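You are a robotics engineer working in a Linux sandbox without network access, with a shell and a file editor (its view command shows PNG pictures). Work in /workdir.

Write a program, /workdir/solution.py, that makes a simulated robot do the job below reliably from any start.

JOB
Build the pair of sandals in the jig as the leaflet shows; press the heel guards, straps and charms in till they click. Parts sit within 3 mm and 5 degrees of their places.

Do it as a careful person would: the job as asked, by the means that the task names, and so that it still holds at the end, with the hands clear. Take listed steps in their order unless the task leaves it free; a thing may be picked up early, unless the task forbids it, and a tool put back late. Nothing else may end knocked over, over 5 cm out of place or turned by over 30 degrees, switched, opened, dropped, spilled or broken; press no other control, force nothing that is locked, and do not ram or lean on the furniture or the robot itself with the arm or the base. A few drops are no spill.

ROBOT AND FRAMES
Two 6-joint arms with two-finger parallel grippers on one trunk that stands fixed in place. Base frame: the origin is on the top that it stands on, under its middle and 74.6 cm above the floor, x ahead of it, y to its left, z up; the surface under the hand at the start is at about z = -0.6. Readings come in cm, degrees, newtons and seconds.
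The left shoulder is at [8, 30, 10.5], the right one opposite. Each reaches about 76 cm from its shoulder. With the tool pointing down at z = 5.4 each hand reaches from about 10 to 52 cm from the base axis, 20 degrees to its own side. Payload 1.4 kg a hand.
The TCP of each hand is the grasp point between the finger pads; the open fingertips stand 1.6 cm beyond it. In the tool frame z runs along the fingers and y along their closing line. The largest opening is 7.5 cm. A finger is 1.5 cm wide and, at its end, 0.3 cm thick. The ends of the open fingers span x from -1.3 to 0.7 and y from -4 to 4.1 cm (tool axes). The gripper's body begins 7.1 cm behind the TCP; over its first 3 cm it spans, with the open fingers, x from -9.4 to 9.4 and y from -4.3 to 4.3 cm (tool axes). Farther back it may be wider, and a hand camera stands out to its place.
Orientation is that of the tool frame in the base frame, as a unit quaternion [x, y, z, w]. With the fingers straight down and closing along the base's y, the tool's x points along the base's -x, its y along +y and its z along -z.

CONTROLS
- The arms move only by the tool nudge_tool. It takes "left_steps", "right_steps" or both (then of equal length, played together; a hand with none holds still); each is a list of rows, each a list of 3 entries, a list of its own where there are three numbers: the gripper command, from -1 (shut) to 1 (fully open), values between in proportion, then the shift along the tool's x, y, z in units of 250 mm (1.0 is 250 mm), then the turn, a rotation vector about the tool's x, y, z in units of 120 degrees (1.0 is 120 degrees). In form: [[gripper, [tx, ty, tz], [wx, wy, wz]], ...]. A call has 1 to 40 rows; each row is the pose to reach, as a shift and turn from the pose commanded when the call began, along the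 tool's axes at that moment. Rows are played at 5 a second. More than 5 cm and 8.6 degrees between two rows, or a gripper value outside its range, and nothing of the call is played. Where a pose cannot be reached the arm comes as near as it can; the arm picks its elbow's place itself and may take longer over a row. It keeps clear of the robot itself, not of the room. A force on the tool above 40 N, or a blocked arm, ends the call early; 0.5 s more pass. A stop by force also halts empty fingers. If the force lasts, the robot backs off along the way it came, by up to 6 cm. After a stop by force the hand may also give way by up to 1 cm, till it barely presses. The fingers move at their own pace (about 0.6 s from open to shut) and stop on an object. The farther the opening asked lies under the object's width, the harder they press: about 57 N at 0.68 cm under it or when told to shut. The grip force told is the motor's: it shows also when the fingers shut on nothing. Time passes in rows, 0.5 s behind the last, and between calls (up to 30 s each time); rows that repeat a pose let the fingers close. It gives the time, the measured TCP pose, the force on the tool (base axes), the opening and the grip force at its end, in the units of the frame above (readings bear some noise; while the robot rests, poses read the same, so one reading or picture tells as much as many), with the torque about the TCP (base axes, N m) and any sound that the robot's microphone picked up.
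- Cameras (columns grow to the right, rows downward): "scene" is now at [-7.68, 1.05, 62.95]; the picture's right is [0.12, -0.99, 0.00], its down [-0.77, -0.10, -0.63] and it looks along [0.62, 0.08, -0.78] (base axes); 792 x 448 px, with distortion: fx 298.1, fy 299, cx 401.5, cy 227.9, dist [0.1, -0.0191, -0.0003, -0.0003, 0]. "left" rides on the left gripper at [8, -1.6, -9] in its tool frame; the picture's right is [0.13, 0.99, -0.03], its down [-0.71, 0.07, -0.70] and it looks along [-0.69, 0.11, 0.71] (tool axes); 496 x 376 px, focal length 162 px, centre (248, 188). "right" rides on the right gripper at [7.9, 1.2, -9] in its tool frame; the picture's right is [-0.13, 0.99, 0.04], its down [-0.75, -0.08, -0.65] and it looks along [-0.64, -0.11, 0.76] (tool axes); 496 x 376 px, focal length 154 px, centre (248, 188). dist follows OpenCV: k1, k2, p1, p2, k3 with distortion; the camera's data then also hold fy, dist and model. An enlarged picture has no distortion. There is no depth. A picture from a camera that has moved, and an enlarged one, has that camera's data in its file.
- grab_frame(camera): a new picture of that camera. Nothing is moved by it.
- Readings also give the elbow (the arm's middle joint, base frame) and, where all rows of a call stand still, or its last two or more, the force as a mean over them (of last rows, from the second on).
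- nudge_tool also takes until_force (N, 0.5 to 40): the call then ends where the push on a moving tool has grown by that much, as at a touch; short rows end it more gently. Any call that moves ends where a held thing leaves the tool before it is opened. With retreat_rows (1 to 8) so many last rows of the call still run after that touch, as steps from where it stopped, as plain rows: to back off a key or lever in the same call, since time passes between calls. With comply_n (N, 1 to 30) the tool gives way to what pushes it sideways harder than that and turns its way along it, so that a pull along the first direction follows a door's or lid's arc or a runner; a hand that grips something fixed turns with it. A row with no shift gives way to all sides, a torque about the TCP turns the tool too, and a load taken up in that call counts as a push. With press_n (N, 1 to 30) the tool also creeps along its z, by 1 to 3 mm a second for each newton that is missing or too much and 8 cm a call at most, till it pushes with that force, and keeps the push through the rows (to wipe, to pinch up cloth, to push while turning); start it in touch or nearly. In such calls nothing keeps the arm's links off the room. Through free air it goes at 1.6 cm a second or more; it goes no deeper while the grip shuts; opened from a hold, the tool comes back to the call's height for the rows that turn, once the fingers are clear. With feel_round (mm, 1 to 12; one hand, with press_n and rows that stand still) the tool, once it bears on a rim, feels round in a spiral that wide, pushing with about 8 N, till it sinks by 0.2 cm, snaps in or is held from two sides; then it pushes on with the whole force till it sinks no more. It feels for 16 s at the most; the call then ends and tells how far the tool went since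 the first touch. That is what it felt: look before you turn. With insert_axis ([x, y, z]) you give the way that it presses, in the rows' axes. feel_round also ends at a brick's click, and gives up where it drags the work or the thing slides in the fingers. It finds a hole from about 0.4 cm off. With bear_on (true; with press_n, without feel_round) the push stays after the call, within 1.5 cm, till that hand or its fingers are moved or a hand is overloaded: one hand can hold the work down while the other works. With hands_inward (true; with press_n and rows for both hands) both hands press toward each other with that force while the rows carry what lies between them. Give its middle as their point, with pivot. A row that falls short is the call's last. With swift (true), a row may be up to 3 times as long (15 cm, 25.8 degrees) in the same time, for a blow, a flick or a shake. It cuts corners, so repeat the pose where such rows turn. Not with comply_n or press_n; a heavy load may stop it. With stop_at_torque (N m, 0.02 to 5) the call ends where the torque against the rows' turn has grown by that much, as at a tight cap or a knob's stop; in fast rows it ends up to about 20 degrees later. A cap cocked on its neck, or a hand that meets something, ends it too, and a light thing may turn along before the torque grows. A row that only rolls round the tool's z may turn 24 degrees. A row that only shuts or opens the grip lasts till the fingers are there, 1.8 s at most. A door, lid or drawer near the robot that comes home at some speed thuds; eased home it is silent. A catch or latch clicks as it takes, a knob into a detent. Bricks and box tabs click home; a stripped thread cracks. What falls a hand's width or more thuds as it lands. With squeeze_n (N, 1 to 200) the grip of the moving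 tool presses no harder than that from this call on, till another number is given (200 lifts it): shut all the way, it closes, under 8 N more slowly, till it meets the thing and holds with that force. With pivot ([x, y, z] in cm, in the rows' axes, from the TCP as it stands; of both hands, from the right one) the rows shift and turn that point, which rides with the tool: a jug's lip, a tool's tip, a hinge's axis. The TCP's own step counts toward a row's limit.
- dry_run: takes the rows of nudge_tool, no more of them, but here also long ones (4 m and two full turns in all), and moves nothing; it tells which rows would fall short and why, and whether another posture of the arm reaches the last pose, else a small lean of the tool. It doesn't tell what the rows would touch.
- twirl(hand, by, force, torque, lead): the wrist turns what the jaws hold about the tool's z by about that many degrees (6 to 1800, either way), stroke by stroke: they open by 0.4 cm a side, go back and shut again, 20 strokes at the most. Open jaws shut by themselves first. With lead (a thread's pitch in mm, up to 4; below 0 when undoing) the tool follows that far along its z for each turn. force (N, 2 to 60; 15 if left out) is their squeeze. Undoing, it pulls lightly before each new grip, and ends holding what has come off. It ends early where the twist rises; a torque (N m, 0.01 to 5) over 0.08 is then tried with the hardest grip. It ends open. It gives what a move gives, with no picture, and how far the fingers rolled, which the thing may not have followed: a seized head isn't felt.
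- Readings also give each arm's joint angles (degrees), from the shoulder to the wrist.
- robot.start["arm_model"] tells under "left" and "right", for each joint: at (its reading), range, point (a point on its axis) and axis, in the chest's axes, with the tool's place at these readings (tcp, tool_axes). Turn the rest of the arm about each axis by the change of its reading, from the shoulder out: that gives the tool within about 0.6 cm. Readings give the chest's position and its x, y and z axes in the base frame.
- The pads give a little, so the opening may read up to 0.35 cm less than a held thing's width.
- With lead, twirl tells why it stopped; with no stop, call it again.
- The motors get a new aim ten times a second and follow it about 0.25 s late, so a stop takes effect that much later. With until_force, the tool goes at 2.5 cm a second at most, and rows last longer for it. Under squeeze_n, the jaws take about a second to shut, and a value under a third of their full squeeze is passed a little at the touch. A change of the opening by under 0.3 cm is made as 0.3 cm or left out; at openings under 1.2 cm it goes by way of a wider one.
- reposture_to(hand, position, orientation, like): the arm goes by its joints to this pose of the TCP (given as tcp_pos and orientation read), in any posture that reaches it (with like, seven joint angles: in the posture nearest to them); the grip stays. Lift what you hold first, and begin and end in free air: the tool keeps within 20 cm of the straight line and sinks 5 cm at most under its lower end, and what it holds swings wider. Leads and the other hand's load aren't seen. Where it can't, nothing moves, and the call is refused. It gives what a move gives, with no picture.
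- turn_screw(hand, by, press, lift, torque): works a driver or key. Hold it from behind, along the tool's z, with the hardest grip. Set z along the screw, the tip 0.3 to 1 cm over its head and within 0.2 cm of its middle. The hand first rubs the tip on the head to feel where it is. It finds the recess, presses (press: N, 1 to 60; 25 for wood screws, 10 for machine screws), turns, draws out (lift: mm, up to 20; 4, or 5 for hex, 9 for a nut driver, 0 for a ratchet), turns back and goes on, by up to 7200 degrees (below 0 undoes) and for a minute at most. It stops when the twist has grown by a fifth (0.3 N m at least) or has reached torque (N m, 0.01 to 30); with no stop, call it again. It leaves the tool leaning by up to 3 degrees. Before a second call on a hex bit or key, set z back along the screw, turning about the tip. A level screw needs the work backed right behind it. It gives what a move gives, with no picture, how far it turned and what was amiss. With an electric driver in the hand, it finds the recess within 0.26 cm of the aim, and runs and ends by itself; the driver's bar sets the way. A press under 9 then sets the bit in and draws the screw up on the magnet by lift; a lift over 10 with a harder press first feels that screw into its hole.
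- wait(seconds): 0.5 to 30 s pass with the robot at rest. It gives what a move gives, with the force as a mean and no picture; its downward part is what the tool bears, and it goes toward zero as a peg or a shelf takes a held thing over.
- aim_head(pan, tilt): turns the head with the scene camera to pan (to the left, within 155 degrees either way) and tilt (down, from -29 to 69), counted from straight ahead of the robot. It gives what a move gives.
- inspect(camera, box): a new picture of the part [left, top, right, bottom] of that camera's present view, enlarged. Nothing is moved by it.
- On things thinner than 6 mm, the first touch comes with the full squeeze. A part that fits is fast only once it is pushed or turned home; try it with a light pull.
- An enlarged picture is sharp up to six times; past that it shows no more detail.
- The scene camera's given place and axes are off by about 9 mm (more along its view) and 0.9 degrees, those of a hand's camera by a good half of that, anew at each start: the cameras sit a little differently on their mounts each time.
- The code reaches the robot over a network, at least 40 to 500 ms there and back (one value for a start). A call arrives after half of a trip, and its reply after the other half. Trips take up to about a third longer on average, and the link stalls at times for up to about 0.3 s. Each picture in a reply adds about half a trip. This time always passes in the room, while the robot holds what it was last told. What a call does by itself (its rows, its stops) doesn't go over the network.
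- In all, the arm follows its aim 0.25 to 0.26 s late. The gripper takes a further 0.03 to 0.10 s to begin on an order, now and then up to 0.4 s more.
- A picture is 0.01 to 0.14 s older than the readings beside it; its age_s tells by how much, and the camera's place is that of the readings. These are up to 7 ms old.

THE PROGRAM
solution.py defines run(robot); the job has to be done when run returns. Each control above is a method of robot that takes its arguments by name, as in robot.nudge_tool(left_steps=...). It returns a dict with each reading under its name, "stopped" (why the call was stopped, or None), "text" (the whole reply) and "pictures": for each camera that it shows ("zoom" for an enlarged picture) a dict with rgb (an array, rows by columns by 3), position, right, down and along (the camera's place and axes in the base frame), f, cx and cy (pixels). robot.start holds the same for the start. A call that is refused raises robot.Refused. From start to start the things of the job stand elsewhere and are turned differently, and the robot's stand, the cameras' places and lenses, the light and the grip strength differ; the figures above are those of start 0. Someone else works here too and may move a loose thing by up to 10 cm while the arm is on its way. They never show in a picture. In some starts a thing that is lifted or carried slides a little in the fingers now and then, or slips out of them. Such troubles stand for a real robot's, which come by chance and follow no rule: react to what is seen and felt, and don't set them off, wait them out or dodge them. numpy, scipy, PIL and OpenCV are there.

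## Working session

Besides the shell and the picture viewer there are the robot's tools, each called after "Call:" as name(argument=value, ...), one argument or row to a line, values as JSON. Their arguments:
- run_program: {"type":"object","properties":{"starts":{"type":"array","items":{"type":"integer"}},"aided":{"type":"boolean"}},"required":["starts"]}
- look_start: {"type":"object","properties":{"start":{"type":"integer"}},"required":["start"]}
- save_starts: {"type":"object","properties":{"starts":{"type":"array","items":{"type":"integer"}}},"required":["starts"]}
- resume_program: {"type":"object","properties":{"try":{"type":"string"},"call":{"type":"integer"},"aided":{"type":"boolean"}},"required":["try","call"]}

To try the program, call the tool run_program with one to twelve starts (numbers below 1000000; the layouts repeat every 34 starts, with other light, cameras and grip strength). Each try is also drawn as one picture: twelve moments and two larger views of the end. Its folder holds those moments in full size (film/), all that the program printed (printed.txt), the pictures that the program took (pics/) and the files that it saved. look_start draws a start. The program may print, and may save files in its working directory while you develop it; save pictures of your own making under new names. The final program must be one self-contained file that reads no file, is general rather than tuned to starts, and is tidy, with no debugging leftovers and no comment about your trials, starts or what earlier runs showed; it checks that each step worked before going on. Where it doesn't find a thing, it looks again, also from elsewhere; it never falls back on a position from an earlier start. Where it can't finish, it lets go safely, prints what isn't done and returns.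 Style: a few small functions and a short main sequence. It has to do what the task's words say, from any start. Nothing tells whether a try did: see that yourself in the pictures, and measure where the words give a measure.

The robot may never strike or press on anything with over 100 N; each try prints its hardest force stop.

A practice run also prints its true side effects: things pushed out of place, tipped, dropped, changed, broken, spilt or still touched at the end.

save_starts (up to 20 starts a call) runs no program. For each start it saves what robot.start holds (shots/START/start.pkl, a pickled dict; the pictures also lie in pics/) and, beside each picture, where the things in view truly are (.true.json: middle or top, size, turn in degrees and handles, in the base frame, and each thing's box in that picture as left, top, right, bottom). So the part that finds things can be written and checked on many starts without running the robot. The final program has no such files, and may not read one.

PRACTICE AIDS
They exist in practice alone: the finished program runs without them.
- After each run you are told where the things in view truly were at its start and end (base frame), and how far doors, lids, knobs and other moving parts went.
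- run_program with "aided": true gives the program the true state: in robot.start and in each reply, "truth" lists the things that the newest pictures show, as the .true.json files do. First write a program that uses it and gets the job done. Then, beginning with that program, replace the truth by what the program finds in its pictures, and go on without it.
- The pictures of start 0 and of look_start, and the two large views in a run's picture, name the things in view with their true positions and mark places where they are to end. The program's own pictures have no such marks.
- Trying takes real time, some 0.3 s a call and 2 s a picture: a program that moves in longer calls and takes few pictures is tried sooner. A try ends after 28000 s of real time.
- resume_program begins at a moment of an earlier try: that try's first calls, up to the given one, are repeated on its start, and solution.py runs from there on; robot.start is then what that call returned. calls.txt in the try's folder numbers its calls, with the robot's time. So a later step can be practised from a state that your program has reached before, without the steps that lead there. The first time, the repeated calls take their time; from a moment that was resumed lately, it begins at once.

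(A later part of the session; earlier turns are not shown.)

```bash
cd /workdir; cat src/5_survey.py src/6_moves.py
```

```text
# ------------------------------------------------------------------ maps of the table

TABLE = np.array([(-60, -43), (60, 37)])  # its corners; walls stand at its left and far edges


class Chart:
    """A regular grid over part of the table; rows run along y."""

    def __init__(self, low, high, step):
        self.low, self.step = np.asarray(low, float), step
        self.shape = tuple(np.round((np.asarray(high) - low) / step).astype(int)[::-1] + 1)

    def cells(self, points):
        return (np.asarray(points)[..., :2] - self.low) / self.step

    def points(self, height=0.):
        y, x = np.indices(self.shape, 'f')
        return np.dstack([x * self.step + self.low[0], y * self.step + self.low[1], np.full_like(x, height)])

    def lookup(self, image, points):
        x, y = np.moveaxis(np.nan_to_num(self.cells(points)).round().astype(int), -1, 0)
        return image[y.clip(0, self.shape[0] - 1), x.clip(0, self.shape[1] - 1)]

    def paint(self, image, outline, value):
        cv2.fillPoly(image, [np.round(self.cells(outline) * 16).astype('int32')], float(value), shift=4)


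def stitch(tiles, focal=1200):
    """One large picture from enlarged ones that share their camera."""
    corners = np.array([(np.array([(0, 0), t['rgb'].shape[1::-1]]) - (t['cx'], t['cy'])) * focal / t['f'] for t in tiles])
    low = corners.min((0, 1))
    size = (corners.max((0, 1)) - low).astype(int).tolist()
    rgb = np.zeros((*size[::-1], 3), 'uint8')
    for tile, (first, _) in zip(tiles, corners):
        zoom = focal / tile['f']
        cv2.warpAffine(tile['rgb'], np.c_[zoom * np.eye(2), first - low + (zoom - 1) / 2], size, rgb, borderMode=cv2.BORDER_TRANSPARENT)
    return dict(tiles[0], rgb=rgb, f=focal, cx=-low[0], cy=-low[1])


def from_above(view, chart, height):
    """What the view shows on the level plane at this height, and where it shows anything."""
    pixels = view.project(chart.points(height)).astype('f')
    image = cv2.remap(view.rgb, pixels, None, cv2.INTER_LINEAR)
    return image.astype('f'), view.shows(pixels) & image.any(-1)


def match_outlines(view, chart, height, outlines, turns):
    """For each cell: how well level outlines at this height, centred there, lie on edges, and at which turn."""
    image, shown = from_above(view, chart, height)
    field = edge_field(cv2.GaussianBlur(image, (0, 0), .6)) * ndimage.binary_erosion(shown, iterations=3)
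    shape = [fft.next_fast_len(n + int(16 / chart.step)) for n in chart.shape]
    spectrum = fft.fft2(ndimage.gaussian_filter(field, .8).astype('F'), shape)
    corners = [o @ (1, 1j) for o in outlines]
    sides = [(a, b - a, int(abs(b - a) / chart.step * 2) + 1) for c in corners for a, b in zip(c, np.roll(c, -1))]
    samples = np.concatenate([a + span * (np.arange(n) + .5) / n for a, span, n in sides]) / chart.step
    normals = np.concatenate([np.full(n, -span ** 2 / abs(span) / n) for _, span, n in sides])
    best, best_turn = np.full(chart.shape, -1, 'f'), np.zeros(chart.shape, 'f')
    for angle in turns:
        way, template = np.exp(1j * np.radians(angle)), np.zeros(shape, 'F')
        at = samples * way
        np.add.at(template, (at.imag.round().astype(int), at.real.round().astype(int)), normals * way ** 2 / abs(normals).sum())
        score = fft.ifft2(spectrum * fft.fft2(template).conj()).real[:chart.shape[0], :chart.shape[1]]
        best_turn[score > best] = angle
        best = np.maximum(best, score)
    return best, best_turn


def peaks(chart, height, score, turns, count, apart):
    """The best matches that lie this far apart, as (score, pose)."""
    score, found = score.copy(), []
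    for _ in range(count):
        y, x = np.unravel_index(score.argmax(), score.shape)
        found.append((score[y, x], pose((*(chart.low + chart.step * np.array([x, y])), height)) @ turn('z', turns[y, x])))
        cv2.circle(score, (int(x), int(y)), int(apart / chart.step), -1, -1)
    return found


def find_jig(view):
    """The jig's pose in the frame that the view's camera is given in."""
    chart = Chart((10, -50), (66, 50), .35)
    fits = match_outlines(view, chart, .5, [PLATE, *POCKETS], np.arange(-150, -29, 3))
    score, T = peaks(chart, .5 - JIG_TOP, *fits, 1, 1)[0]
    return T, score


PLAN = Chart(*TABLE, .16)


def silhouette(view, points, height=.6):
    """Mask, on the plan of the table at this height, of what these points' hull hides in the view."""
    eye = view.T[:3, 3]
    flat = eye + (points - eye) * (eye[2] - height) / np.maximum(eye[2] - points[:, 2:], 1)
    mask = np.zeros(PLAN.shape, 'uint8')
    PLAN.paint(mask, cv2.convexHull(flat[:, :2].astype('f'))[:, 0], 1)
    return cv2.dilate(mask, np.ones((5, 5), 'uint8')) > 0


def not_table(balanced, shown):
    """Mask of the plan's cells that do not have the table's colour."""
    soft = cv2.GaussianBlur(balanced, (0, 0), 1.2)
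    colour, level = chroma(soft), soft.mean(-1)
    sample = shown & (abs(colour) > .07) & (level > .5)
    usual = np.median(colour.real[sample]) + 1j * np.median(colour.imag[sample])
    plain = (abs(colour - usual) < .05 + .2 * abs(usual)) & (level > .4 * np.median(level[sample]))
    return ndimage.binary_opening(shown & ~plain, iterations=2)


def thick_parts(mask, radius):
    """The portion of a mask on the plan that discs of this radius can cover."""
    core = ndimage.distance_transform_edt(mask) * PLAN.step > radius
    return ndimage.distance_transform_edt(~core) * PLAN.step < radius + .5 if core.any() else core


def likely_spots(part, balanced, allowed):
    """Points on the plan where a patch of the part's size and colour shows."""
    shade, sigma = tint(balanced, part.colour), part.mesh.size / 5 / PLAN.step
    if part.colour == 'white':
        field = edge_field(150 * cv2.GaussianBlur(balanced, (0, 0), .6)) * allowed
        busy = ndimage.gaussian_filter(abs(field), sigma) - abs(ndimage.gaussian_filter(field, sigma))
        likeness = 3 * busy * cv2.GaussianBlur(shade * allowed, (0, 0), sigma / 2)
    else:
        likeness = cv2.GaussianBlur(shade * allowed, (0, 0), sigma) - .8 * cv2.blur(shade, (int(7 * sigma),) * 2) * (part.kind != 'rack')
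    spots = peaks(PLAN, .6, likeness, 0 * likeness, 8, part.mesh.size / 2)
    return [T[:3, 3] for score, T in spots if score > max(.05, .3 * spots[0][0])]


def outline_poses(part, view, allowed):
    """For each good match of a long flat part's outline: both ways round that it may lie."""
    top, bottom = part.mesh.hull[:, 2].max(), part.mesh.hull[:, 2].min()
    chart = Chart(*TABLE, .3)
    score, turns = match_outlines(view, chart, top - bottom, part.outlines, np.arange(0, 360, 5))
    spots = peaks(chart, -bottom, score * PLAN.lookup(allowed, chart.points()), turns, 6, 5)
    return [T @ turn('z', [-2, 0, 2, 178, 180, 182]) for _, T in spots]


def lowered(mesh, T, eye, support):
    """The pose, slid along the line of sight till the shape rests on the support's height."""
    sight = unit(move(T, mesh.middle) - eye)
    steps = np.arange(-6, 6, .02)[:, None] * sight
    clearance = move(T, mesh.hull)[:, 2].min() + steps[:, 2] - Room.chart.lookup(support, move(T, mesh.middle) + steps)
    return pose(steps[np.argmax(clearance <= 0)]) @ T if clearance.min() <= 0 else T


def matches(part, view, pose_sets, support, reach, least):
    """Score and pose of the best fit from each set of poses."""
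    found = []
    for poses in pose_sets:
        middle = move(poses[0], part.mesh.middle)
        if all(norm((middle - place)[:2]) > 1.3 for place in (*BOLTS, *part.wrong_places)):
            poses = np.array([lowered(part.mesh, T, view.T[:3, 3], support) for T in poses])
            found.append(best_pose(part, poses, view.cropped(middle, 1.7 * part.mesh.size + 1), reach, (.5, .5, .1, 2, 2, 10), 2))
    return [(score, T) for score, T, _ in found if score > least]


def best_assignment(group, options):
    """One pose or None for each of these like parts, no two in the same place."""
    def worth(choice):
        places = [move(T, part.mesh.middle) for part, (_, T) in zip(group, choice) if T is not None]
        apart = all(norm(a - b) > 2.5 for a, b in itertools.combinations(places, 2))
        return sum(score for score, _ in choice) * apart
    return [T for _, T in max(itertools.product(*(found + [(.1, None)] for found in options)), key=worth)]


def find_parts(view, wanted, known, ground, covered, least=.4):
    """Looks for the wanted parts, the large ones first. Returns the mask of other things on the table."""
    image, shown = from_above(view, PLAN, .6)
    balanced, heights, known = image / view.white.astype('f'), ground.copy(), list(known)
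    shapes = [silhouette(view, move(thing.T, thing.mesh.hull)) for thing in known]
    foreign = not_table(balanced, shown) & ~covered
    for thing in known:
        stamp(heights, thing.mesh, thing.T)

    def kin(part):
        return -round(part.mesh.size), part.kind, part.colour

    def clutter():
        return ndimage.binary_fill_holes(foreign & ~np.any(shapes, 0))
    for _, group in itertools.groupby(sorted(wanted, key=kin), kin):
        group = list(group)
        part = group[0]
        allowed = shown & ~thick_parts(clutter(), 2.4 if part.mesh.size < 5 else 6)
        allowed &= ~np.any([shape & (thing.colour == part.colour) for thing, shape in zip(known, shapes)], 0)
        if part.outlines is None:
            spots = likely_spots(part, balanced, allowed & ~(covered & (part.colour in ('white', 'dark'))))
            sets, reach = [part.poses_at(spot, 8 + 30 / part.mesh.size) for spot in spots], .3 * part.mesh.size
        else:
            sets, reach = outline_poses(part, view, allowed & ~shapes[0]), .5
        support = heights if part.outlines is None and part.kind != 'rack' else 0 * heights
        options = [matches(one, view, sets, support, reach, least) for one in group]
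        log('options', part.name, [[round(float(s), 2) for s, _ in o] for o in options])  # DEV
        for one, T in zip(group, best_assignment(group, options)):
            one.T, one.seen_closely = T, False
            if T is not None:
                known.append(one)
                shapes.append(silhouette(view, move(T, one.mesh.hull)))
                stamp(heights, one.mesh, T)
    return clutter(), covered | ~shown


def clutter_heights(clutter):
    """Guesses the height of unknown things from their breadth; the broadest is the leaflet, which leans back."""
    inner = np.pad(clutter[6:-6, 6:-6], 6)
    labels, count = ndimage.label(ndimage.binary_opening(inner, iterations=3))
    radii = PLAN.step * np.array([0, *ndimage.maximum(ndimage.distance_transform_edt(labels), labels, np.arange(count) + 1)])
    leaflet = np.isin(labels, np.flatnonzero(np.bincount(labels.ravel()) * PLAN.step ** 2 > 400)) & (labels > 0)
    heights = np.where(radii > 2.2, 10, 1.5 * radii)[labels]
    slope = 2 + 1.3 * PLAN.step * np.maximum.accumulate(leaflet).cumsum(0)
    return np.where(slope > 2, slope, heights).astype('f')


# ------------------------------------------------------------------ keeping clear

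def box(low, high, step):
    """Points on a box's faces."""
    sides = [np.linspace(a, b, int((b - a) / step) + 2) for a, b in zip(low, high)]
    grid = np.stack(np.meshgrid(*sides), -1).reshape(-1, 3)
    return grid[((grid == low) | (grid == high)).any(1)]


BODY = np.vstack([box((-9.4, -4.6, -11), (1.5, 4.6, -7.1), 1.6), box((1.5, -3.3, -11), (9.6, 3.3, -7.3), 1.6),
                  box((-8.5, -4, -20), (0, 4, -11), 3)])
BODY_CORNERS = np.vstack([box((-9.4, -4.6, -11), (9.6, 4.6, -7.1), 6), box((-8.5, -4, -20), (0, 4, -19), 9)])
BASE_PLATE = rounded(8.6, 21.7, .2)


def bones(arm, q):
    """Points along the arm's links, from the shoulder to the hand."""
    frames = arm.base @ chain(q)
    local = {1: [(0, 0, 0), (0, 0, 9), (0, 0, 18)], 2: [(0, 0, 0), (-6, 0, 3), (-6, 0, 10), (-6, 0, 17)], 3: [(0, 0, 0)], 5: [(0, 0, 0)]}
    return np.concatenate([move(frames[..., j, :, :], points) for j, points in local.items()], -2)


class Room:
    """The height of all that stands on the table, widened for fingers, hands and links."""
    chart = Chart((-72, -60), (72, 48), .2)

    def __init__(self, heights):
        self.fine = cv2.dilate(heights, cv2.getStructuringElement(cv2.MORPH_CROSS, (3, 3)))
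        self.wide = cv2.dilate(heights, cv2.getStructuringElement(cv2.MORPH_ELLIPSE, (9, 9)))
        self.vast = cv2.dilate(heights, np.ones((51, 51), 'uint8'))

    def headroom(self, heights, points):
        return (points[..., 2] - self.chart.lookup(heights, points)).min(-1)

    def in_sight(self, eye, point):
        """Whether nothing but the point's close surroundings hides it."""
        ray = point + unit(eye - point)[..., None, :] * np.arange(1.5, 12, .4)[:, None]
        return self.headroom(self.fine, ray) > 0


def stamp(heights, mesh, T):
    """Raises the height map by a shape."""
    triangles = move(T, mesh.tri)
    triangles = triangles[np.cross(triangles[:, 1] - triangles[:, 0], triangles[:, 2] - triangles[:, 0])[:, 2] > 1e-5]
    low = np.maximum(Room.chart.cells(triangles.min((0, 1))).astype(int) - 1, 0)
    area = heights[low[1]:low[1] + int(5 * mesh.size) + 4, low[0]:low[0] + int(5 * mesh.size) + 4]
    layer, tops = np.zeros_like(area), triangles[..., 2].max(1)
    for k in np.argsort(tops) if area.size else []:
        Room.chart.paint(layer, triangles[k, :, :2] - low * Room.chart.step, tops[k])
    for floor in mesh.floors:
        Room.chart.paint(layer, move(T, floor)[:, :2] - low * Room.chart.step, move(T, floor)[:, 2].max())
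    np.maximum(area, layer, out=area)


def bare_table(stand):
    """Height map of the walls, the jig with its bolts and the arms' base plates."""
    x, y, _ = np.moveaxis(Room.chart.points(), -1, 0)
    heights = np.where((x < TABLE[0, 0] - 4) | (y > TABLE[1, 1]), 99, 0).astype('f')
    for outline, height in [(PLATE, JIG_TOP), *((pocket, POCKET_FLOOR) for pocket in POCKETS)]:
        Room.chart.paint(heights, outline, height)
    for side, bolt in zip((-1, 1), BOLTS):
        Room.chart.paint(heights, circle(.6, 12, bolt[:2]), .65)
        Room.chart.paint(heights, move(stand, ring(BASE_PLATE + (6, 30 * side), 0)), 1.3)
    Room.chart.paint(heights, move(stand, ring(circle(6), 0)), 3)
    return heights


def distance(a, b):
    """The least distance between two sets of points."""
    return norm(a[..., None, :] - b[..., None, :, :], axis=-1).min((-1, -2))


def shoulder_gap(T, arm, q):
    """How far a hand at T, taken as a ball for its body and one for its camera, keeps from an arm's foot and shoulder."""
    foot = move(arm.base, [(0, 0, -8), (0, 0, -4.2), (0, 5.5, -10), (0, -5.5, -10)])
    upper_arm = move(arm.base @ chain(q)[..., 1, :, :], np.outer((0, 4, 8, 12), (0, 0, 1)))
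    balls = (move(T, [(-3.8, 0, -6.1)]), 7.3), (move(T, [(7.9, 1.3, -10.2), (7.9, -1.3, -10.2)]), 2.2)
    return np.min([distance(centres, post) - radius - 4.2 for centres, radius in balls for post in (foot, upper_arm)], 0)


def arm_is_clear(arm, q, room, margin=.7):
    """Whether the links clear the room, and the arm clears the trunk, the other arm and its own shoulder."""
    other, T, read = arm.other, arm.place(q), q - arm.terms[2]
    links, hand = bones(arm, q), move(T, BODY_CORNERS)
    trunk = move(arm.stand, np.linspace((0, 0, 0), (-7, 0, 60), 13))
    others = np.vstack([bones(other, other.home), trunk, move(other.place(other.home), [(-4, 0, -10), (4, 0, -10), (0, 0, -2)])])
    wrist = move(inv(arm.base), links[..., -1:, :])[..., 0, :2]
    plate = norm((abs(move(inv(arm.base @ lift(-10.5)), hand)) - (4.5, 11, 1.5)).clip(0), axis=-1).min(-1)
    spare = [*(abs(q - barred).max(-1) - 6 for barred in arm.barred), arm.leeway(q) - 1, norm(wrist, axis=-1) - 5.5, plate - 1.5,
             room.headroom(room.vast, links[..., 1:, :]) - 4, distance(links, others) - 10.5, distance(hand, others[2:]) - 6.5,
             shoulder_gap(T, other, other.home) - .3, shoulder_gap(T, arm, q) + .7, shoulder_gap(arm.place(read), arm, read)]
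    return np.min(spare, 0) > margin


def joint_path(postures, stride):
    """Postures from the first through all others, so spaced that the tool moves at most `stride` cm between them."""
    path = [postures[:1]]
    for a, b in zip(postures, postures[1:]):
        T = forward(np.linspace(a, b, 21))
        fastest = max(norm(gap(T[:-1], T[1:]).reshape(-1, 2, 3) / [[1], [1.8]], axis=2).max(), abs(b - a).max() / 50)
        path.append(np.linspace(a, b, int(np.ceil(20 * fastest / stride)) + 1)[1:])
    return np.vstack(path)


def detours(start, goal):
    """Postures by which a route might lead, the shortest ways first."""
    def vias(q):
        tucked = [np.array([q[0], *middle, 0, q[5]]) for middle in ((-10, 110, 75), (-15, 85, 80))]
        return [[q - (0, back, 0, 0, 0, 0)] for back in (0, 5, 10, 16, 24)] + [[t] for t in tucked] + [[q - (0, 6, 0, 0, 0, 0), t] for t in tucked]
    ways = [np.array([start, *a, *b[::-1], goal]) for a in vias(start) for b in vias(goal)]
    yield from sorted(ways, key=lambda way: norm(np.diff(way, axis=0) * (1, 1, .8, .5, .4, .3), axis=1).sum())
    for _ in range(150):
        yield np.array([start, *(np.array([start, goal]) + RANDOM.normal((0, -10, 0, -5, 0, 0), 14, (2, 6))), goal])


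def plan_route(arm, goal, room, load=np.zeros((0, 3))):
    """A joint path on which the hand and its load gain height quickly and pass well over everything."""
    points = np.vstack([BODY, finger_points(max(arm.width, arm.opening))[::3], load])
    for way in detours(arm.q, goal):
        path = joint_path(way, 1.2)
        T = arm.place(path)
        travelled = np.r_[0, norm(np.diff(T[:, :2, 3], axis=0), axis=1).cumsum()]
        free = room.headroom(room.wide, move(T, points))
        needed = np.minimum(2.5, np.minimum(free[0] + .4 * travelled, free[-1] + .4 * (travelled[-1] - travelled)))
        clear = arm_is_clear(arm, path, room, 0)
        if (free > np.minimum(needed, 2.8) - .3).all() and clear[clear.argmax():].all() and clear[:8].any():
            return way
    raise Trouble('no clear way for the %s arm' % arm.side)


def travel(arm, goal, room, load=np.zeros((0, 3))):
    way = plan_route(arm, goal, room, load)
    path = joint_path(np.vstack([arm.command, arm.commands(way[1:])]), 3.2 if len(load) else 4.3)
    arm.play(np.vstack([path[1:], path[-1:]]))


def park(arm, room, swing=0):
    """Raises the arm out of the scene camera's view and the other arm's way."""
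    for turned, shoulder in itertools.product((swing, swing - 20, swing + 20), (-30, -18, -5, 5)):
        q = np.array([turned, shoulder, 55 - .8 * shoulder, 75, 0, 0])
        if arm_is_clear(arm, q, room) and room.headroom(room.wide, move(arm.place(q), np.vstack([BODY, (0, 0, TIP)]))) > 2:
            arm.home = q
            return travel(arm, q, room) if abs(arm.q - q).max() > 5 else None
    raise Trouble('no room to park the %s arm' % arm.side)


def natural(arm, point, lean, twist):
    """Tool orientations at a point: leaning outward from the arm's base, and twisted about the tool's axis."""
    radial = point - arm.base[:3, 3]
    return turn('z', np.degrees(np.arctan2(radial[1], radial[0]))) @ turn('y', 180. - lean) @ turn('z', twist)


def viewpoints(arm, point, size, room):
    """Postures from which the hand's camera sees the point well, with their costs."""
    spots = np.array([(1.5, 0, 7), (3, 0, 10), (-3, 0, 9), (-6, 0, 14)]) * (1, 1, 1 + size / 50)
    lean, twist, spot = (a.ravel() for a in np.meshgrid(np.arange(0, 46, 15.), np.arange(-90, 91, 30.), np.arange(4)))
    R = natural(arm, point, lean, twist)
    T = pose(point - (R[:, :3, :3] @ spots[spot, :, None])[..., 0], R)
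    q = arm.joints(T)
    good = arm.leeway(q) > 3
    T, q, cost = T[good], q[good], (lean / 20 + abs(twist) / 90 + spot)[good]
    good = arm_is_clear(arm, q, room) & (room.headroom(room.wide, move(T, np.vstack([BODY, finger_points(WIDEST)]))) > 1.5)
    return q[good], (cost + 4 * ~room.in_sight((T @ arm.mount)[:, :3, 3], point))[good]
```

```bash
cd /workdir; cat src/7_bench.py src/8_grasps.py
```

```text
# ------------------------------------------------------------------ getting to know the work place

def pocket_white(view, jig=np.eye(4)):
    """The colour of the pockets' light grey floors."""
    spots = ring([(x * side, y) for side in (-1, 1) for x in (4, 5, 6) for y in range(-5, 6)], POCKET_FLOOR)
    pixels = view.project(move(jig, spots))
    x, y = pixels[view.shows(pixels)].round().astype(int).T
    colours = view.rgb[y, x].astype(float)
    return np.median(colours[colours.min(1) >= np.median(colours.min(1))], 0)


def sight_jig(view):
    """Where the jig seems to be, for a camera whose pose may be a few centimetres and degrees off."""
    chart = Chart((-18, -18), (18, 18), .25)
    fits = match_outlines(view, chart, .7, [PLATE, *POCKETS], np.arange(-12, 13, 2))
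    guess = peaks(chart, .7 - JIG_TOP, *fits, 1, 1)[0][1]
    best = guess, 0
    for shake in range(12):
        start = nudged(guess, RANDOM.normal(0, (.4, .4, .8, 3, 3, 1)) * (shake > 0))
        best = max(best, fit(JIG, guess, [view], (5, 5, 5, 9, 9, 9), scales=(6, 4, 3, 2, 1, 1), start=start), key=lambda f: f[1])
        if best[1] > .65:
            break
    return best


def calibrate(arm, room):
    """Shows the jig to the hand's camera from all round, and fits the arm's errors to that."""
    middle, visited, whites = np.array([0, 0, JIG_TOP]), [], []
    spots = [middle + (x, y, 0) for x, y in ((0, 0), (-4, -4), (4, -4), (4, 4), (-4, 4))]
    for _ in range(18):
        q, cost = (np.concatenate(column) for column in zip(*(viewpoints(arm, spot, 30, room) for spot in spots)))
        novelty = np.min([norm((q - v) * (2, 1, 1, 1, 1, .5), axis=1) for v in visited], 0) if visited else 0
        visited.append(q[np.argmax(novelty - 8 * cost)])
        try:
            travel(arm, visited[-1], room)
        except Trouble:
            continue
        view = arm.view(middle, 26)
        T, score = fit(JIG, np.eye(4), [view], (1, 1, 1, 3, 3, 3), scales=(4, 3, 2, 1, 1))
        if score < .65:
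            T, score = sight_jig(view)
        log('jig', arm.side, score, gap(np.eye(4), T))  # DEV
        if score > .55:
            arm.sightings.append((arm.read, arm.command - arm.read, inv(view.T) @ T))
            arm.calibrate()
            whites.append(pocket_white(view, T))
            arm.white = np.median(whites, 0)
        if len(arm.sightings) >= 10:
            log('calibrated', arm.side, arm.calibrate().std(0), arm.white)  # DEV
            return
    raise Trouble('the %s camera does not make out the jig' % arm.side)


def scene_tiles(robot, whole):
    """Enlarged pictures that together cover the table within the arms' reach."""
    pixels = whole.project(Chart((-12, -76), (76, 76), 2).points().reshape(-1, 3))
    pixels = pixels[whole.shows(pixels)]
    width, height = whole.size // 4
    for top in np.arange(pixels[:, 1].min(), pixels[:, 1].max(), height - 8).clip(0, whole.size[1] - height):
        row = pixels[abs(pixels[:, 1] - top - height / 2) < height / 2, 0]
        for left in np.linspace(row.min(), row.max() - width, int(np.ceil((np.ptp(row) - 10) / (width - 10)))).clip(0):
            reply = robot.inspect(camera='scene', box=[int(left), int(top), int(left + width), int(top + height)])
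            yield reply['pictures']['zoom']


def scene_view(robot):
    picture = robot.grab_frame(camera='scene')['pictures']['scene']
    return View(picture, camera_pose(picture))


def find_stand(robot):
    """The robot's pose in the jig's frame, roughly."""
    for pan in (0, 20, -20):
        robot.aim_head(pan=pan, tilt=60)
        T, score = find_jig(scene_view(robot))
        if score > .45:
            return inv(T)
    raise Trouble('the jig is not in sight')


def overview(robot, stand, earlier=None):
    """A sharp picture of the whole table. Its camera is placed by the jig, or as in an earlier one."""
    picture = stitch(list(scene_tiles(robot, scene_view(robot))))
    if earlier:
        return View(picture, *earlier)
    view = View(picture, stand @ camera_pose(picture))
    T, score = fit(JIG, np.eye(4), [view.cropped((0, 0, 0), 34)], (1.5, 1.5, 1.5, 1, 1, 3), scales=(5, 3, 2, 1, 1))
    view.T = inv(T) @ view.T
    view.white = pocket_white(view)
    log('overview', score, gap(np.eye(4), T), view.white)  # DEV
    return view


def robot_silhouette(view, arms):
    """Mask of what the robot itself covers in the view."""
    ball, stand = box((-3.2,) * 3, (3.2,) * 3, 10), arms[0].stand
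    pieces = [move(stand, np.vstack([ring(circle(5.5), 0), ring(circle(2.5, 8, (-8, 0)), 35)]))]
    for arm in arms:
        joints = np.vstack([move(arm.base, (0, 0, -7)), bones(arm, arm.q)[[0, 3, 4, 7, 8]]])
        pieces += [np.vstack([a + ball, b + ball]) for a, b in zip(joints, joints[1:])]
        pieces += [move(arm.tool, np.vstack([BODY_CORNERS, finger_points(WIDEST)])), move(arm.base, ring(BASE_PLATE, -10))]
    return np.any([silhouette(view, piece) for piece in pieces], 0)


def feel_height(arm, room):
    """Touches the jig with the shut fingers, to learn how far they stand from the camera."""
    spots = ring([(0, y) for y in range(-8, 9, 2)], JIG_TOP)
    spots = spots[Room.chart.lookup(room.wide, spots) <= JIG_TOP + .01]
    grasps = make_grasps([((0, 0, 0), 0, 0, 0), ((0, 0, 0), 90, 0, 0)], np.arange(-15., 16, 5), [(.07, 0, 0)], (0,))
    costs = workable(arm, lift(.6) @ pose(spots), grasps, np.zeros((len(spots), len(grasps.pose))), room, 1)
    if np.isfinite(costs).any():
        i, k = np.unravel_index(costs.argmin(), costs.shape)
        T, arm.opening = pose(spots[i]) @ grasps.pose[k], 0
        travel(arm, arm.joints(lift(1.5) @ T), room)
        arm.touch_down(T, JIG_TOP)
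        log('touch', arm.side, move(arm.tool, finger_points(0))[:, 2].min() - JIG_TOP, arm.terms[1, :3])  # DEV
        arm.touches.append((arm.read, arm.command - arm.read))
        arm.calibrate()
        arm.rise(2)


def hover(part, T, heights):
    """How far a part at T would float over what lies under it; below 0 if it would be sunk in that."""
    points = move(T, part.mesh.points)
    drops = points[:, 2].min() - Room.chart.lookup(heights, points)
    return drops[abs(drops).argmin()]


class Bench:
    """The two arms, and what is known of the things on the table."""

    def __init__(self, robot):
        self.robot, self.stand, self.active, self.scene_camera = robot, find_stand(robot), None, None
        self.rack, self.parts = make_parts()
        self.jig, self.ground = self.parts[0].host, bare_table(self.stand)
        self.arms = left, right = Arm(robot, 'left', self.stand), Arm(robot, 'right', self.stand)
        left.other, right.other = right, left
        self.clutter = (4.7 + 1.2 * (Room.chart.points()[..., 1] - 15).clip(0, 18)).astype('f')

    def things(self):
        return [thing for thing in (self.jig, self.rack, *self.parts) if thing.T is not None]

    def loose(self):
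        return [part for part in self.parts if part.T is not None and not part.placed and all(part is not arm.load for arm in self.arms)]

    def neighbours(self, part, reach):
        distances = {other: part.distance_to([*other.outline, other.middle]) for other in self.loose() if other is not part}
        return [other for other in sorted(distances, key=distances.get) if distances[other] < reach]

    def at_rest(self, part, T):
        """The pose, freed of small errors in tilt and height."""
        rests = np.concatenate(part.symmetry[:, :3, :3] @ np.transpose(part.rests), 1).T @ T[:3, :3].T
        middle, level = pose(move(T, part.mesh.middle)), rests[:, 2].min() < -.995
        if level:
            T = middle @ righted(rests[rests[:, 2].argmin()]) @ inv(middle) @ T
        drop = hover(part, T, self.heights(part))
        return lift(-drop * (drop < .62 * level)) @ T

    def confirm(self, part, T):
        """Takes a part's pose from a close look. What was taken for a small unknown thing there was this part."""
        part.T, part.confirmed, part.seen_closely = T, True, True
        if not in_its_host(part):
            part.T = self.at_rest(part, T)
        labels, _ = ndimage.label((self.clutter > 0) & (self.clutter < 4))
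        self.clutter[np.isin(labels, np.setdiff1d(Room.chart.lookup(labels, [part.middle]), 0))] = 0

    def in_the_way(self, part):
        """Small loose parts that lie on this one, or on the jig."""
        on_it = [other for other in self.neighbours(part, 0) if other.middle[2] > part.middle[2] + .3 and other.mesh.size < part.mesh.size]
        return on_it + [other for other in self.loose() if other is not part and self.jig.distance_to([other.middle]) < -.3]

    def heights(self, without=None):
        heights = self.ground.copy()
        for thing in self.things()[1:]:
            if thing is not without and all(thing is not arm.load for arm in self.arms):
                stamp(heights, thing.mesh, thing.T)
        return heights

    def room(self, without=None):
        return Room(np.maximum(self.heights(without), self.clutter))

    def blockers(self, arm, thing):
        """Triangles of all that may hide the thing from the hand's camera."""
        near = [other for other in self.things()[1:] if other is not thing and thing.distance_to([*other.outline, other.middle]) < 3]
        return np.vstack([move(arm.tool, finger_triangles(arm.width)), *(move(lift(.06) @ other.T, other.mesh.tri) for other in near)])

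    def viewpoints(self, point, size, tried=()):
        """Ways to look at a point, unlike those tried, the best first: cost, line of sight, posture and arm."""
        room, options = self.room(), []
        for arm in self.arms:
            q, cost = viewpoints(arm, point, size, room)
            sight = unit((arm.place(q) @ arm.mount)[:, :3, 3] - point)
            cost += norm(point - arm.base[:3, 3]) / 12 + (arm is not self.active) + sum(5 * sight @ way for way in tried)
            options += zip(cost, sight, q, itertools.repeat(arm))
        return sorted(options, key=lambda option: option[0])

    def go(self, arm, q, opening=None):
        """Takes an arm, with what it holds, to a posture, once the other arm is out of its way."""
        room = self.room()
        park(arm.other, room, arm.other.home[0])
        self.active, arm.clicked, arm.opening = arm, False, arm.opening if opening is None else opening
        if arm.load:
            samples = arm.load.mesh.points[::len(arm.load.mesh.points) // 80]
            return travel(arm, q, room, move(inv(arm.grasp), samples))
        travel(arm, q, room)

    def survey(self, swing=0):
        """Looks over the table for all that has no known place."""
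        for arm, sign in zip(self.arms, (1, -1)):
            park(arm, self.room(), sign * swing)
        view = overview(self.robot, self.stand, self.scene_camera)
        self.scene_camera = view.T, view.white
        wanted = [thing for thing in (self.rack, *self.parts) if thing.T is None]
        clutter, unseen = find_parts(view, wanted, self.things(), self.ground, robot_silhouette(view, self.arms))
        heights, unseen = (PLAN.lookup(layer, Room.chart.points()) for layer in (clutter_heights(clutter), unseen))
        self.clutter = np.maximum(heights, self.clutter * (unseen & (self.clutter > 8)))
        snap_plan(self, view)  # DEV

    def look_over(self, point):
        """Looks round a point on the table with a hand's camera, for all that has no known place."""
        for _, _, q, arm in self.viewpoints(point, 30)[:1]:
            self.go(arm, q, WIDEST)
            view = arm.view(point, 26)
            hand = silhouette(view, move(arm.tool, finger_rings(WIDEST, -1)).reshape(-1, 3)) | silhouette(view, move(arm.tool, finger_rings(WIDEST, 1)).reshape(-1, 3))
            find_parts(view, [part for part in self.parts if part.T is None], self.things(), self.ground, hand, .48)
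            log(' look_over', point, [p.name for p in self.parts if p.T is None]); snap(view, self.jig, self.jig.T)  # DEV

    def find(self, part):
        """Looks for a part where it was last, where the scene camera sees badly, and then everywhere."""
        first = [part.last_place, np.zeros(3), *move(self.stand, [(18, 36, 0), (18, -36, 0)])]
        rest = move(self.stand, [(x, y, 0) for x in (18, 36, 54) for y in range(-54, 55, 18)])
        searches = [(self.look_over, first), (self.survey, (0, 45, -35)), (self.look_over, rest)]
        for search, where in ((search, where) for search, wheres in searches for where in wheres):
            with contextlib.suppress(Trouble):
                search(where)
            if part.T is not None:
                return
        part.wrong_places = []
        raise Trouble('the %s is not in sight' % part.name)

    def prepare(self):
        self.survey()
        for arm in self.arms:
            room = self.room()
            park(arm.other, room)
            calibrate(arm, room)
            feel_height(arm, room)
            self.active, arm.stand = arm, arm.base @ inv(arm.mounting)
        self.stand = (self.arms[0].stand + self.arms[1].stand) / 2
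        self.ground = bare_table(self.stand)


# ------------------------------------------------------------------ choosing grasps

# By kind: squeeze (N), force that presses it home (N), height of the approach, how far short of its seat it is let go
Handling = namedtuple('Handling', 'squeeze force rise short')
HANDLING = {'sole': Handling(14, 6, 2.4, 0), 'cushion': Handling(9, 6, 1.8, .5), 'footbed': Handling(10, 6, 1.8, .27),
            'guard': Handling(6, 34, 3.4, .5), 'strap': Handling(6, 34, 2.4, .4), 'charm': Handling(200, 34, 2.2, 0)}
# Where on the pads a part may sit: x in the tool's frame, distance from the tip, cost
PADS = [(.07, .75, 0), (.07, .42, .2), (.07, .28, .5), (.4, .23, 1), (-.3, .23, 1)]
Grasps = namedtuple('Grasps', 'pose width opening cost')
Place = namedtuple('Place', 'host T cost short is_seat', defaults=(0, 0, False))
Move = namedtuple('Move', 'cost arm grasp width opening place')


def opposite_sides(outline, z, step):
    """Pinches across an outline that will not slip."""
    for angle in np.arange(0, 180, step):
        R = turn('z', angle)[:2, :2]
        along, aside = (outline @ R).T
        a, b = aside[along > along.max() - .03], aside[along < along.min() + .03]
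        skew = max(a.min() - b.max(), b.min() - a.max(), 0) / np.ptp(along)
        if skew < .4:
            centre = R @ ((along.max() + along.min()) / 2, (a.mean() + b.mean()) / 2)
            yield (*centre, z), angle, np.ptp(along), 8 * skew + .7 * (max(np.ptp(a), np.ptp(b)) < .25 * np.ptp(along)) + np.ptp(along) / 2


def pinches(part):
    """Where the fingers may close on a part: the point between them, their direction about z, the width and a cost."""
    top, outline = part.mesh.hull[:, 2].max(), part.mesh.hull[:, :2]
    if part.kind == 'charm':
        return [(*pinch, cost + extra) for z, extra in ((.47, 0), (.6, .7)) for *pinch, cost in opposite_sides(outline, z, 9)]
    if part.kind == 'cushion':
        return list(opposite_sides(outline, top - .1, 15))
    if part.kind == 'footbed':
        return [((0, y, top - .15), 0, 4.9, abs(y - .5) / 3) for y in (-1, .5, 2, 3.5)]
    if part.kind == 'sole':
        sides = [[np.interp(y, *side[np.argsort(side[:, 1])].T[::-1]) for side in (outline[outline[:, 0] < 0], outline[outline[:, 0] > 0])]
                 for y in (-1, -2.5, -4)]
        return [(((a + b) / 2, y, -.4), 0, b - a, -y / 4) for y, (a, b) in zip((-1, -2.5, -4), sides)]
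    if part.kind == 'guard':
        return [((0, -.44, top / 2 + z), 0, 4.89, abs(z) / 2) for z in (-1, 0, 1)] + [((0, -.85, top / 2), 0, 4.89, 3)]
    return [((0, .3, 2.3), 0, 5.84, 4), ((0, 0, top - 1), 90, 5.6, 0)]


def make_grasps(points, pitches, pads, margins):
    """Poses of the tool in a part's frame."""
    rows = [(pose(point) @ turn('z', angle + flip) @ turn('y', 180 + pitches) @ pose((-x, 0, depth - TIP)),
             width, min(WIDEST, width + 2 * margin), cost + pad_cost + 4 * (margins[0] - margin))
            for (point, angle, width, cost), flip, (x, depth, pad_cost), margin in itertools.product(points, (-90, 90), pads, margins)]
    poses, *others = zip(*rows)
    return Grasps(np.concatenate(poses), *(np.repeat(column, len(pitches)) for column in others))


def grasps_of(part):
    most = 42 if len(part.rests) == 1 else 180
    return make_grasps(pinches(part), np.arange(-most, min(most + 1, 180), 6.), PADS[part.kind == 'charm':], (.55, .3))


def workable(arm, places, grasps, costs, room, rise, enough=np.inf):
    """Adds to the costs, by place and grasp, what it takes to get the hand there; infinite where that cannot be done."""
    downward, sideways = (places[:, 2, :3] @ grasps.pose[:, :3, axis].T for axis in (2, 1))
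    pairs = RANDOM.permutation(np.argwhere(np.isfinite(costs) & (downward < -.5) & (abs(sideways) < .35)))[:20000]
    i, k = pairs.T
    T, totals = places[i] @ grasps.pose[k], np.full(costs.shape, np.inf)
    q = arm.joints(np.array([T, lift(rise) @ T]))
    slack = arm.leeway(q).min(0)
    cost = costs[i, k] + 4 * (1 + downward[i, k]) + 4 * abs(sideways[i, k]) + (10 - slack).clip(0) / 5
    order = np.flatnonzero(slack > 3)
    order = order[np.argsort(cost[order])]
    for first in range(0, len(order), 200):
        n = order[first:first + 200]
        fingers = move(T[n], finger_points(grasps.opening[k[n]]))
        free = np.minimum(room.headroom(room.fine, fingers), room.headroom(room.wide, move(T[n], BODY)) - .2)
        crowding = (.3 - room.headroom(room.wide, fingers)).clip(0, .5)
        good = free > .04
        good[good] = arm_is_clear(arm, q[:, n[good]], room).all(0)
        totals[i[n], k[n]] = np.where(good, cost[n] + 4 * (.3 - free).clip(0) + crowding, np.inf)
        if np.isfinite(totals).sum() >= enough:
            break
    return totals


def leaning(T, axis, lean):
    """The pose, tipped about one of its own axes."""
    return T @ pose(R=spin(np.multiply.outer(lean, axis)))


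def present_hold(arm):
    return Grasps(arm.grasp[None], np.array([arm.span]), np.array([arm.width + .4]), np.zeros(1))


def ways_to_take(arm, part, T, room):
    if arm.load:
        return present_hold(arm)
    grasps = grasps_of(part)
    costs = grasps.cost + norm(T[:3, 3] - arm.base[:3, 3]) / 30
    for hold in part.failed_holds[-4:]:
        costs += 3 * np.exp(-(norm(angles(inv(hold) @ T @ grasps.pose), axis=1) / 15) ** 2)
    costs = workable(arm, T[None], grasps, costs[None], room, HANDLING[part.kind].rise)[0]
    return Grasps(*(column[np.isfinite(costs)] for column in grasps._replace(cost=costs)))


def moves(arms, part, T, places, room):
    """For the places that the part can be taken to from the pose T: the best move to each, the cheapest first."""
    _, poses, place_costs, short, is_seat = map(np.array, zip(*places))
    found = []
    for arm in arms:
        grasps = ways_to_take(arm, part, T, room)
        if len(grasps.pose):
            too_narrow = np.outer(is_seat, abs(grasps.pose[:, 0, 1]) > .7) & (part.kind == 'strap')  # squeezed across, it misses its slots
            costs = np.where(too_narrow, np.inf, place_costs[:, None] + grasps.cost)
            costs = workable(arm, pose(np.outer(short, (0, 0, 1))) @ poses, grasps, costs, room, HANDLING[part.kind].rise, 400)
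            found += [Move(row[k], arm, grasps.pose[k], grasps.width[k], grasps.opening[k], place)
                      for place, row, k in zip(places, costs, costs.argmin(1)) if np.isfinite(row[k])]
    return sorted(found, key=lambda option: option.cost)


def seat_places(part):
    seats = part.seats[(tilt(part.seats) < 90) | (part.kind == 'guard' and not part.turned_over)]
    return [Place(part.host, T, 0, HANDLING[part.kind].short, True) for T in seats]


def awkwardness(part, poses):
    """How far these poses are turned from the part's seat."""
    between = inv(part.seat @ part.symmetry[:1 if part.turned_over else None])[:, None] @ poses
    turned = np.degrees(np.arccos(((np.trace(between[..., :3, :3], axis1=-2, axis2=-1) - 1) / 2).clip(-1, 1)))
    return (tilt(between) / 15 + turned / 90).min(0)


def table_places(part, arms, room):
    """Free places on the table, in front of the robot, where the part may be laid down."""
    spots = Chart(TABLE[0] + 10, (TABLE[1, 0] - 10, 20), 4).points().reshape(-1, 3) + (*RANDOM.uniform(-2, 2, 2), 0)
    clearance = Room.chart.lookup(ndimage.distance_transform_edt(room.fine == 0), spots) * Room.chart.step
    reach = np.min([abs(norm((spots - arm.base[:3, 3])[:, :2], axis=1) - 32) for arm in arms], 0)
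    costs = reach / 8 + norm(spots, axis=1) / 25 + (11 - clearance).clip(0) / 3
    good = np.flatnonzero((clearance > 3) & (move(inv(arms[0].stand), spots)[:, 0] > 14))
    chosen = good[np.argsort(costs[good] + RANDOM.uniform(0, 1, len(good)))[:20]]
    rests = [alike for rest in part.rests for alike in sorted(part.symmetry[:, :3, :3] @ rest, key=part.T[2, :3].dot)[:2]]
    turns = orientations(np.unique(np.round(rests, 6), axis=0), folds(1), 30) @ pose(-part.mesh.middle)
    turns[:, 2, 3] -= move(turns, part.mesh.hull)[..., 2].min(1)
    poses = (pose(spots[chosen])[:, None] @ turns).reshape(-1, 4, 4)
    samples = part.mesh.points[::len(part.mesh.points) // 60] - part.mesh.middle
    footprint = part.mesh.middle + np.vstack([samples * .4, samples + .5 * unit(samples)])
    free = Room.chart.lookup(room.wide, move(poses, footprint)).max(1) == 0
    shaky = [max(0, 12 - steadiness(part.mesh, -T[2, :3])) for T in turns]
    costs = np.add.outer(costs[chosen], shaky).ravel() + awkwardness(part, poses) + RANDOM.uniform(2, 3, len(poses))
    return [Place(None, T, cost) for T, cost in zip(poses[free], costs[free])]


def hole_places(part):
    """A charm can stand in its hole, turned any way, while the hand takes a new hold."""
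    poses = part.seats[0] @ turn('z', np.arange(0, 360, 15))
    return [Place(part.host, T, cost + RANDOM.uniform(), .3) for T, cost in zip(poses, awkwardness(part, poses))]


def resting_places(bench, part, room):
    return table_places(part, bench.arms, room) + (hole_places(part) if part.kind == 'charm' and part.host.placed else [])


def first_move(bench, part, T, room, count):
    """The first of so many moves that take the part from the pose T to its seat, if there are such."""
    places = resting_places(bench, part, room) if count > 1 else seat_places(part)
    for option in moves(bench.arms, part, T, places, room)[:6]:
        if count == 1 or first_move(bench, part, option.place.T, room, count - 1):
            return option


def best_shove(bench, part):
    """A push that brings a part nearer to where it can be grasped: the arm, its tool's first pose, and its step."""
    without, outline, foot = bench.room(part), ring(part.outline, 0), move(part.T, part.mesh.hull)[:, 2].min()
    rim = np.linspace(outline, np.roll(outline, 1, 0), 8).reshape(-1, 3) + (0, 0, foot)
    core, heights = rim - .4 * unit(rim - rim.mean(0)), (.55, .85)[:1 + (part.middle[2] - foot > .55)]
    starts, steps, costs = [], [], []
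    for way, share, length, height in itertools.product(ring(circle(1, 24), 0), (.2, .5, .8), (2.5, 5), heights):
        aside = np.cross(way, rim)[:, 2]
        met = rim[abs(aside - aside.min() - share * np.ptp(aside)) < .6]
        if without.headroom(without.fine, core + way * np.linspace(.5, length, 8)[:, None, None]).min() > -.1:
            ends = part.middle + np.outer((0, length), way)
            before, after = np.min([abs(norm((ends - arm.base[:3, 3])[:, :2], axis=1) - 32) for arm in bench.arms], 0)
            starts.append(met[np.argmin(met @ way)] - 1.2 * way + (0, 0, height))
            steps.append(length * way)
            costs.append(3 * (after - before) - length + 9 * height + 9 * abs(share - .5) + RANDOM.uniform(0, 3))
    grasps = make_grasps([((0, 0, 0), way, 0, 0) for way in range(0, 180, 10)], np.arange(-42., 43, 6), [(.07, 0, 0)], (0,))
    grasps = grasps._replace(pose=grasps.pose @ lift(TIP) @ turn('x', RANDOM.choice((-17, 0, 17), len(grasps.pose))) @ lift(-TIP))
    starts, steps, rise = np.reshape(starts, (-1, 3)), np.reshape(steps, (-1, 3)), HANDLING[part.kind].rise
    totals = []
    for arm in bench.arms:
        total = workable(arm, pose(starts), grasps, np.add.outer(costs, grasps.cost), bench.room(), rise, 2000)
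        for share in (1, .5):
            total = np.where(workable(arm, pose(starts + share * steps), grasps, total, without, .5) < np.inf, total, np.inf)
        totals.append(total)
    if not np.isfinite(totals).any():
        return []
    which, i, k = np.unravel_index(np.argmin(totals), np.shape(totals))
    return [(bench.arms[which], pose(starts[i]) @ grasps.pose[k], steps[i])]
```

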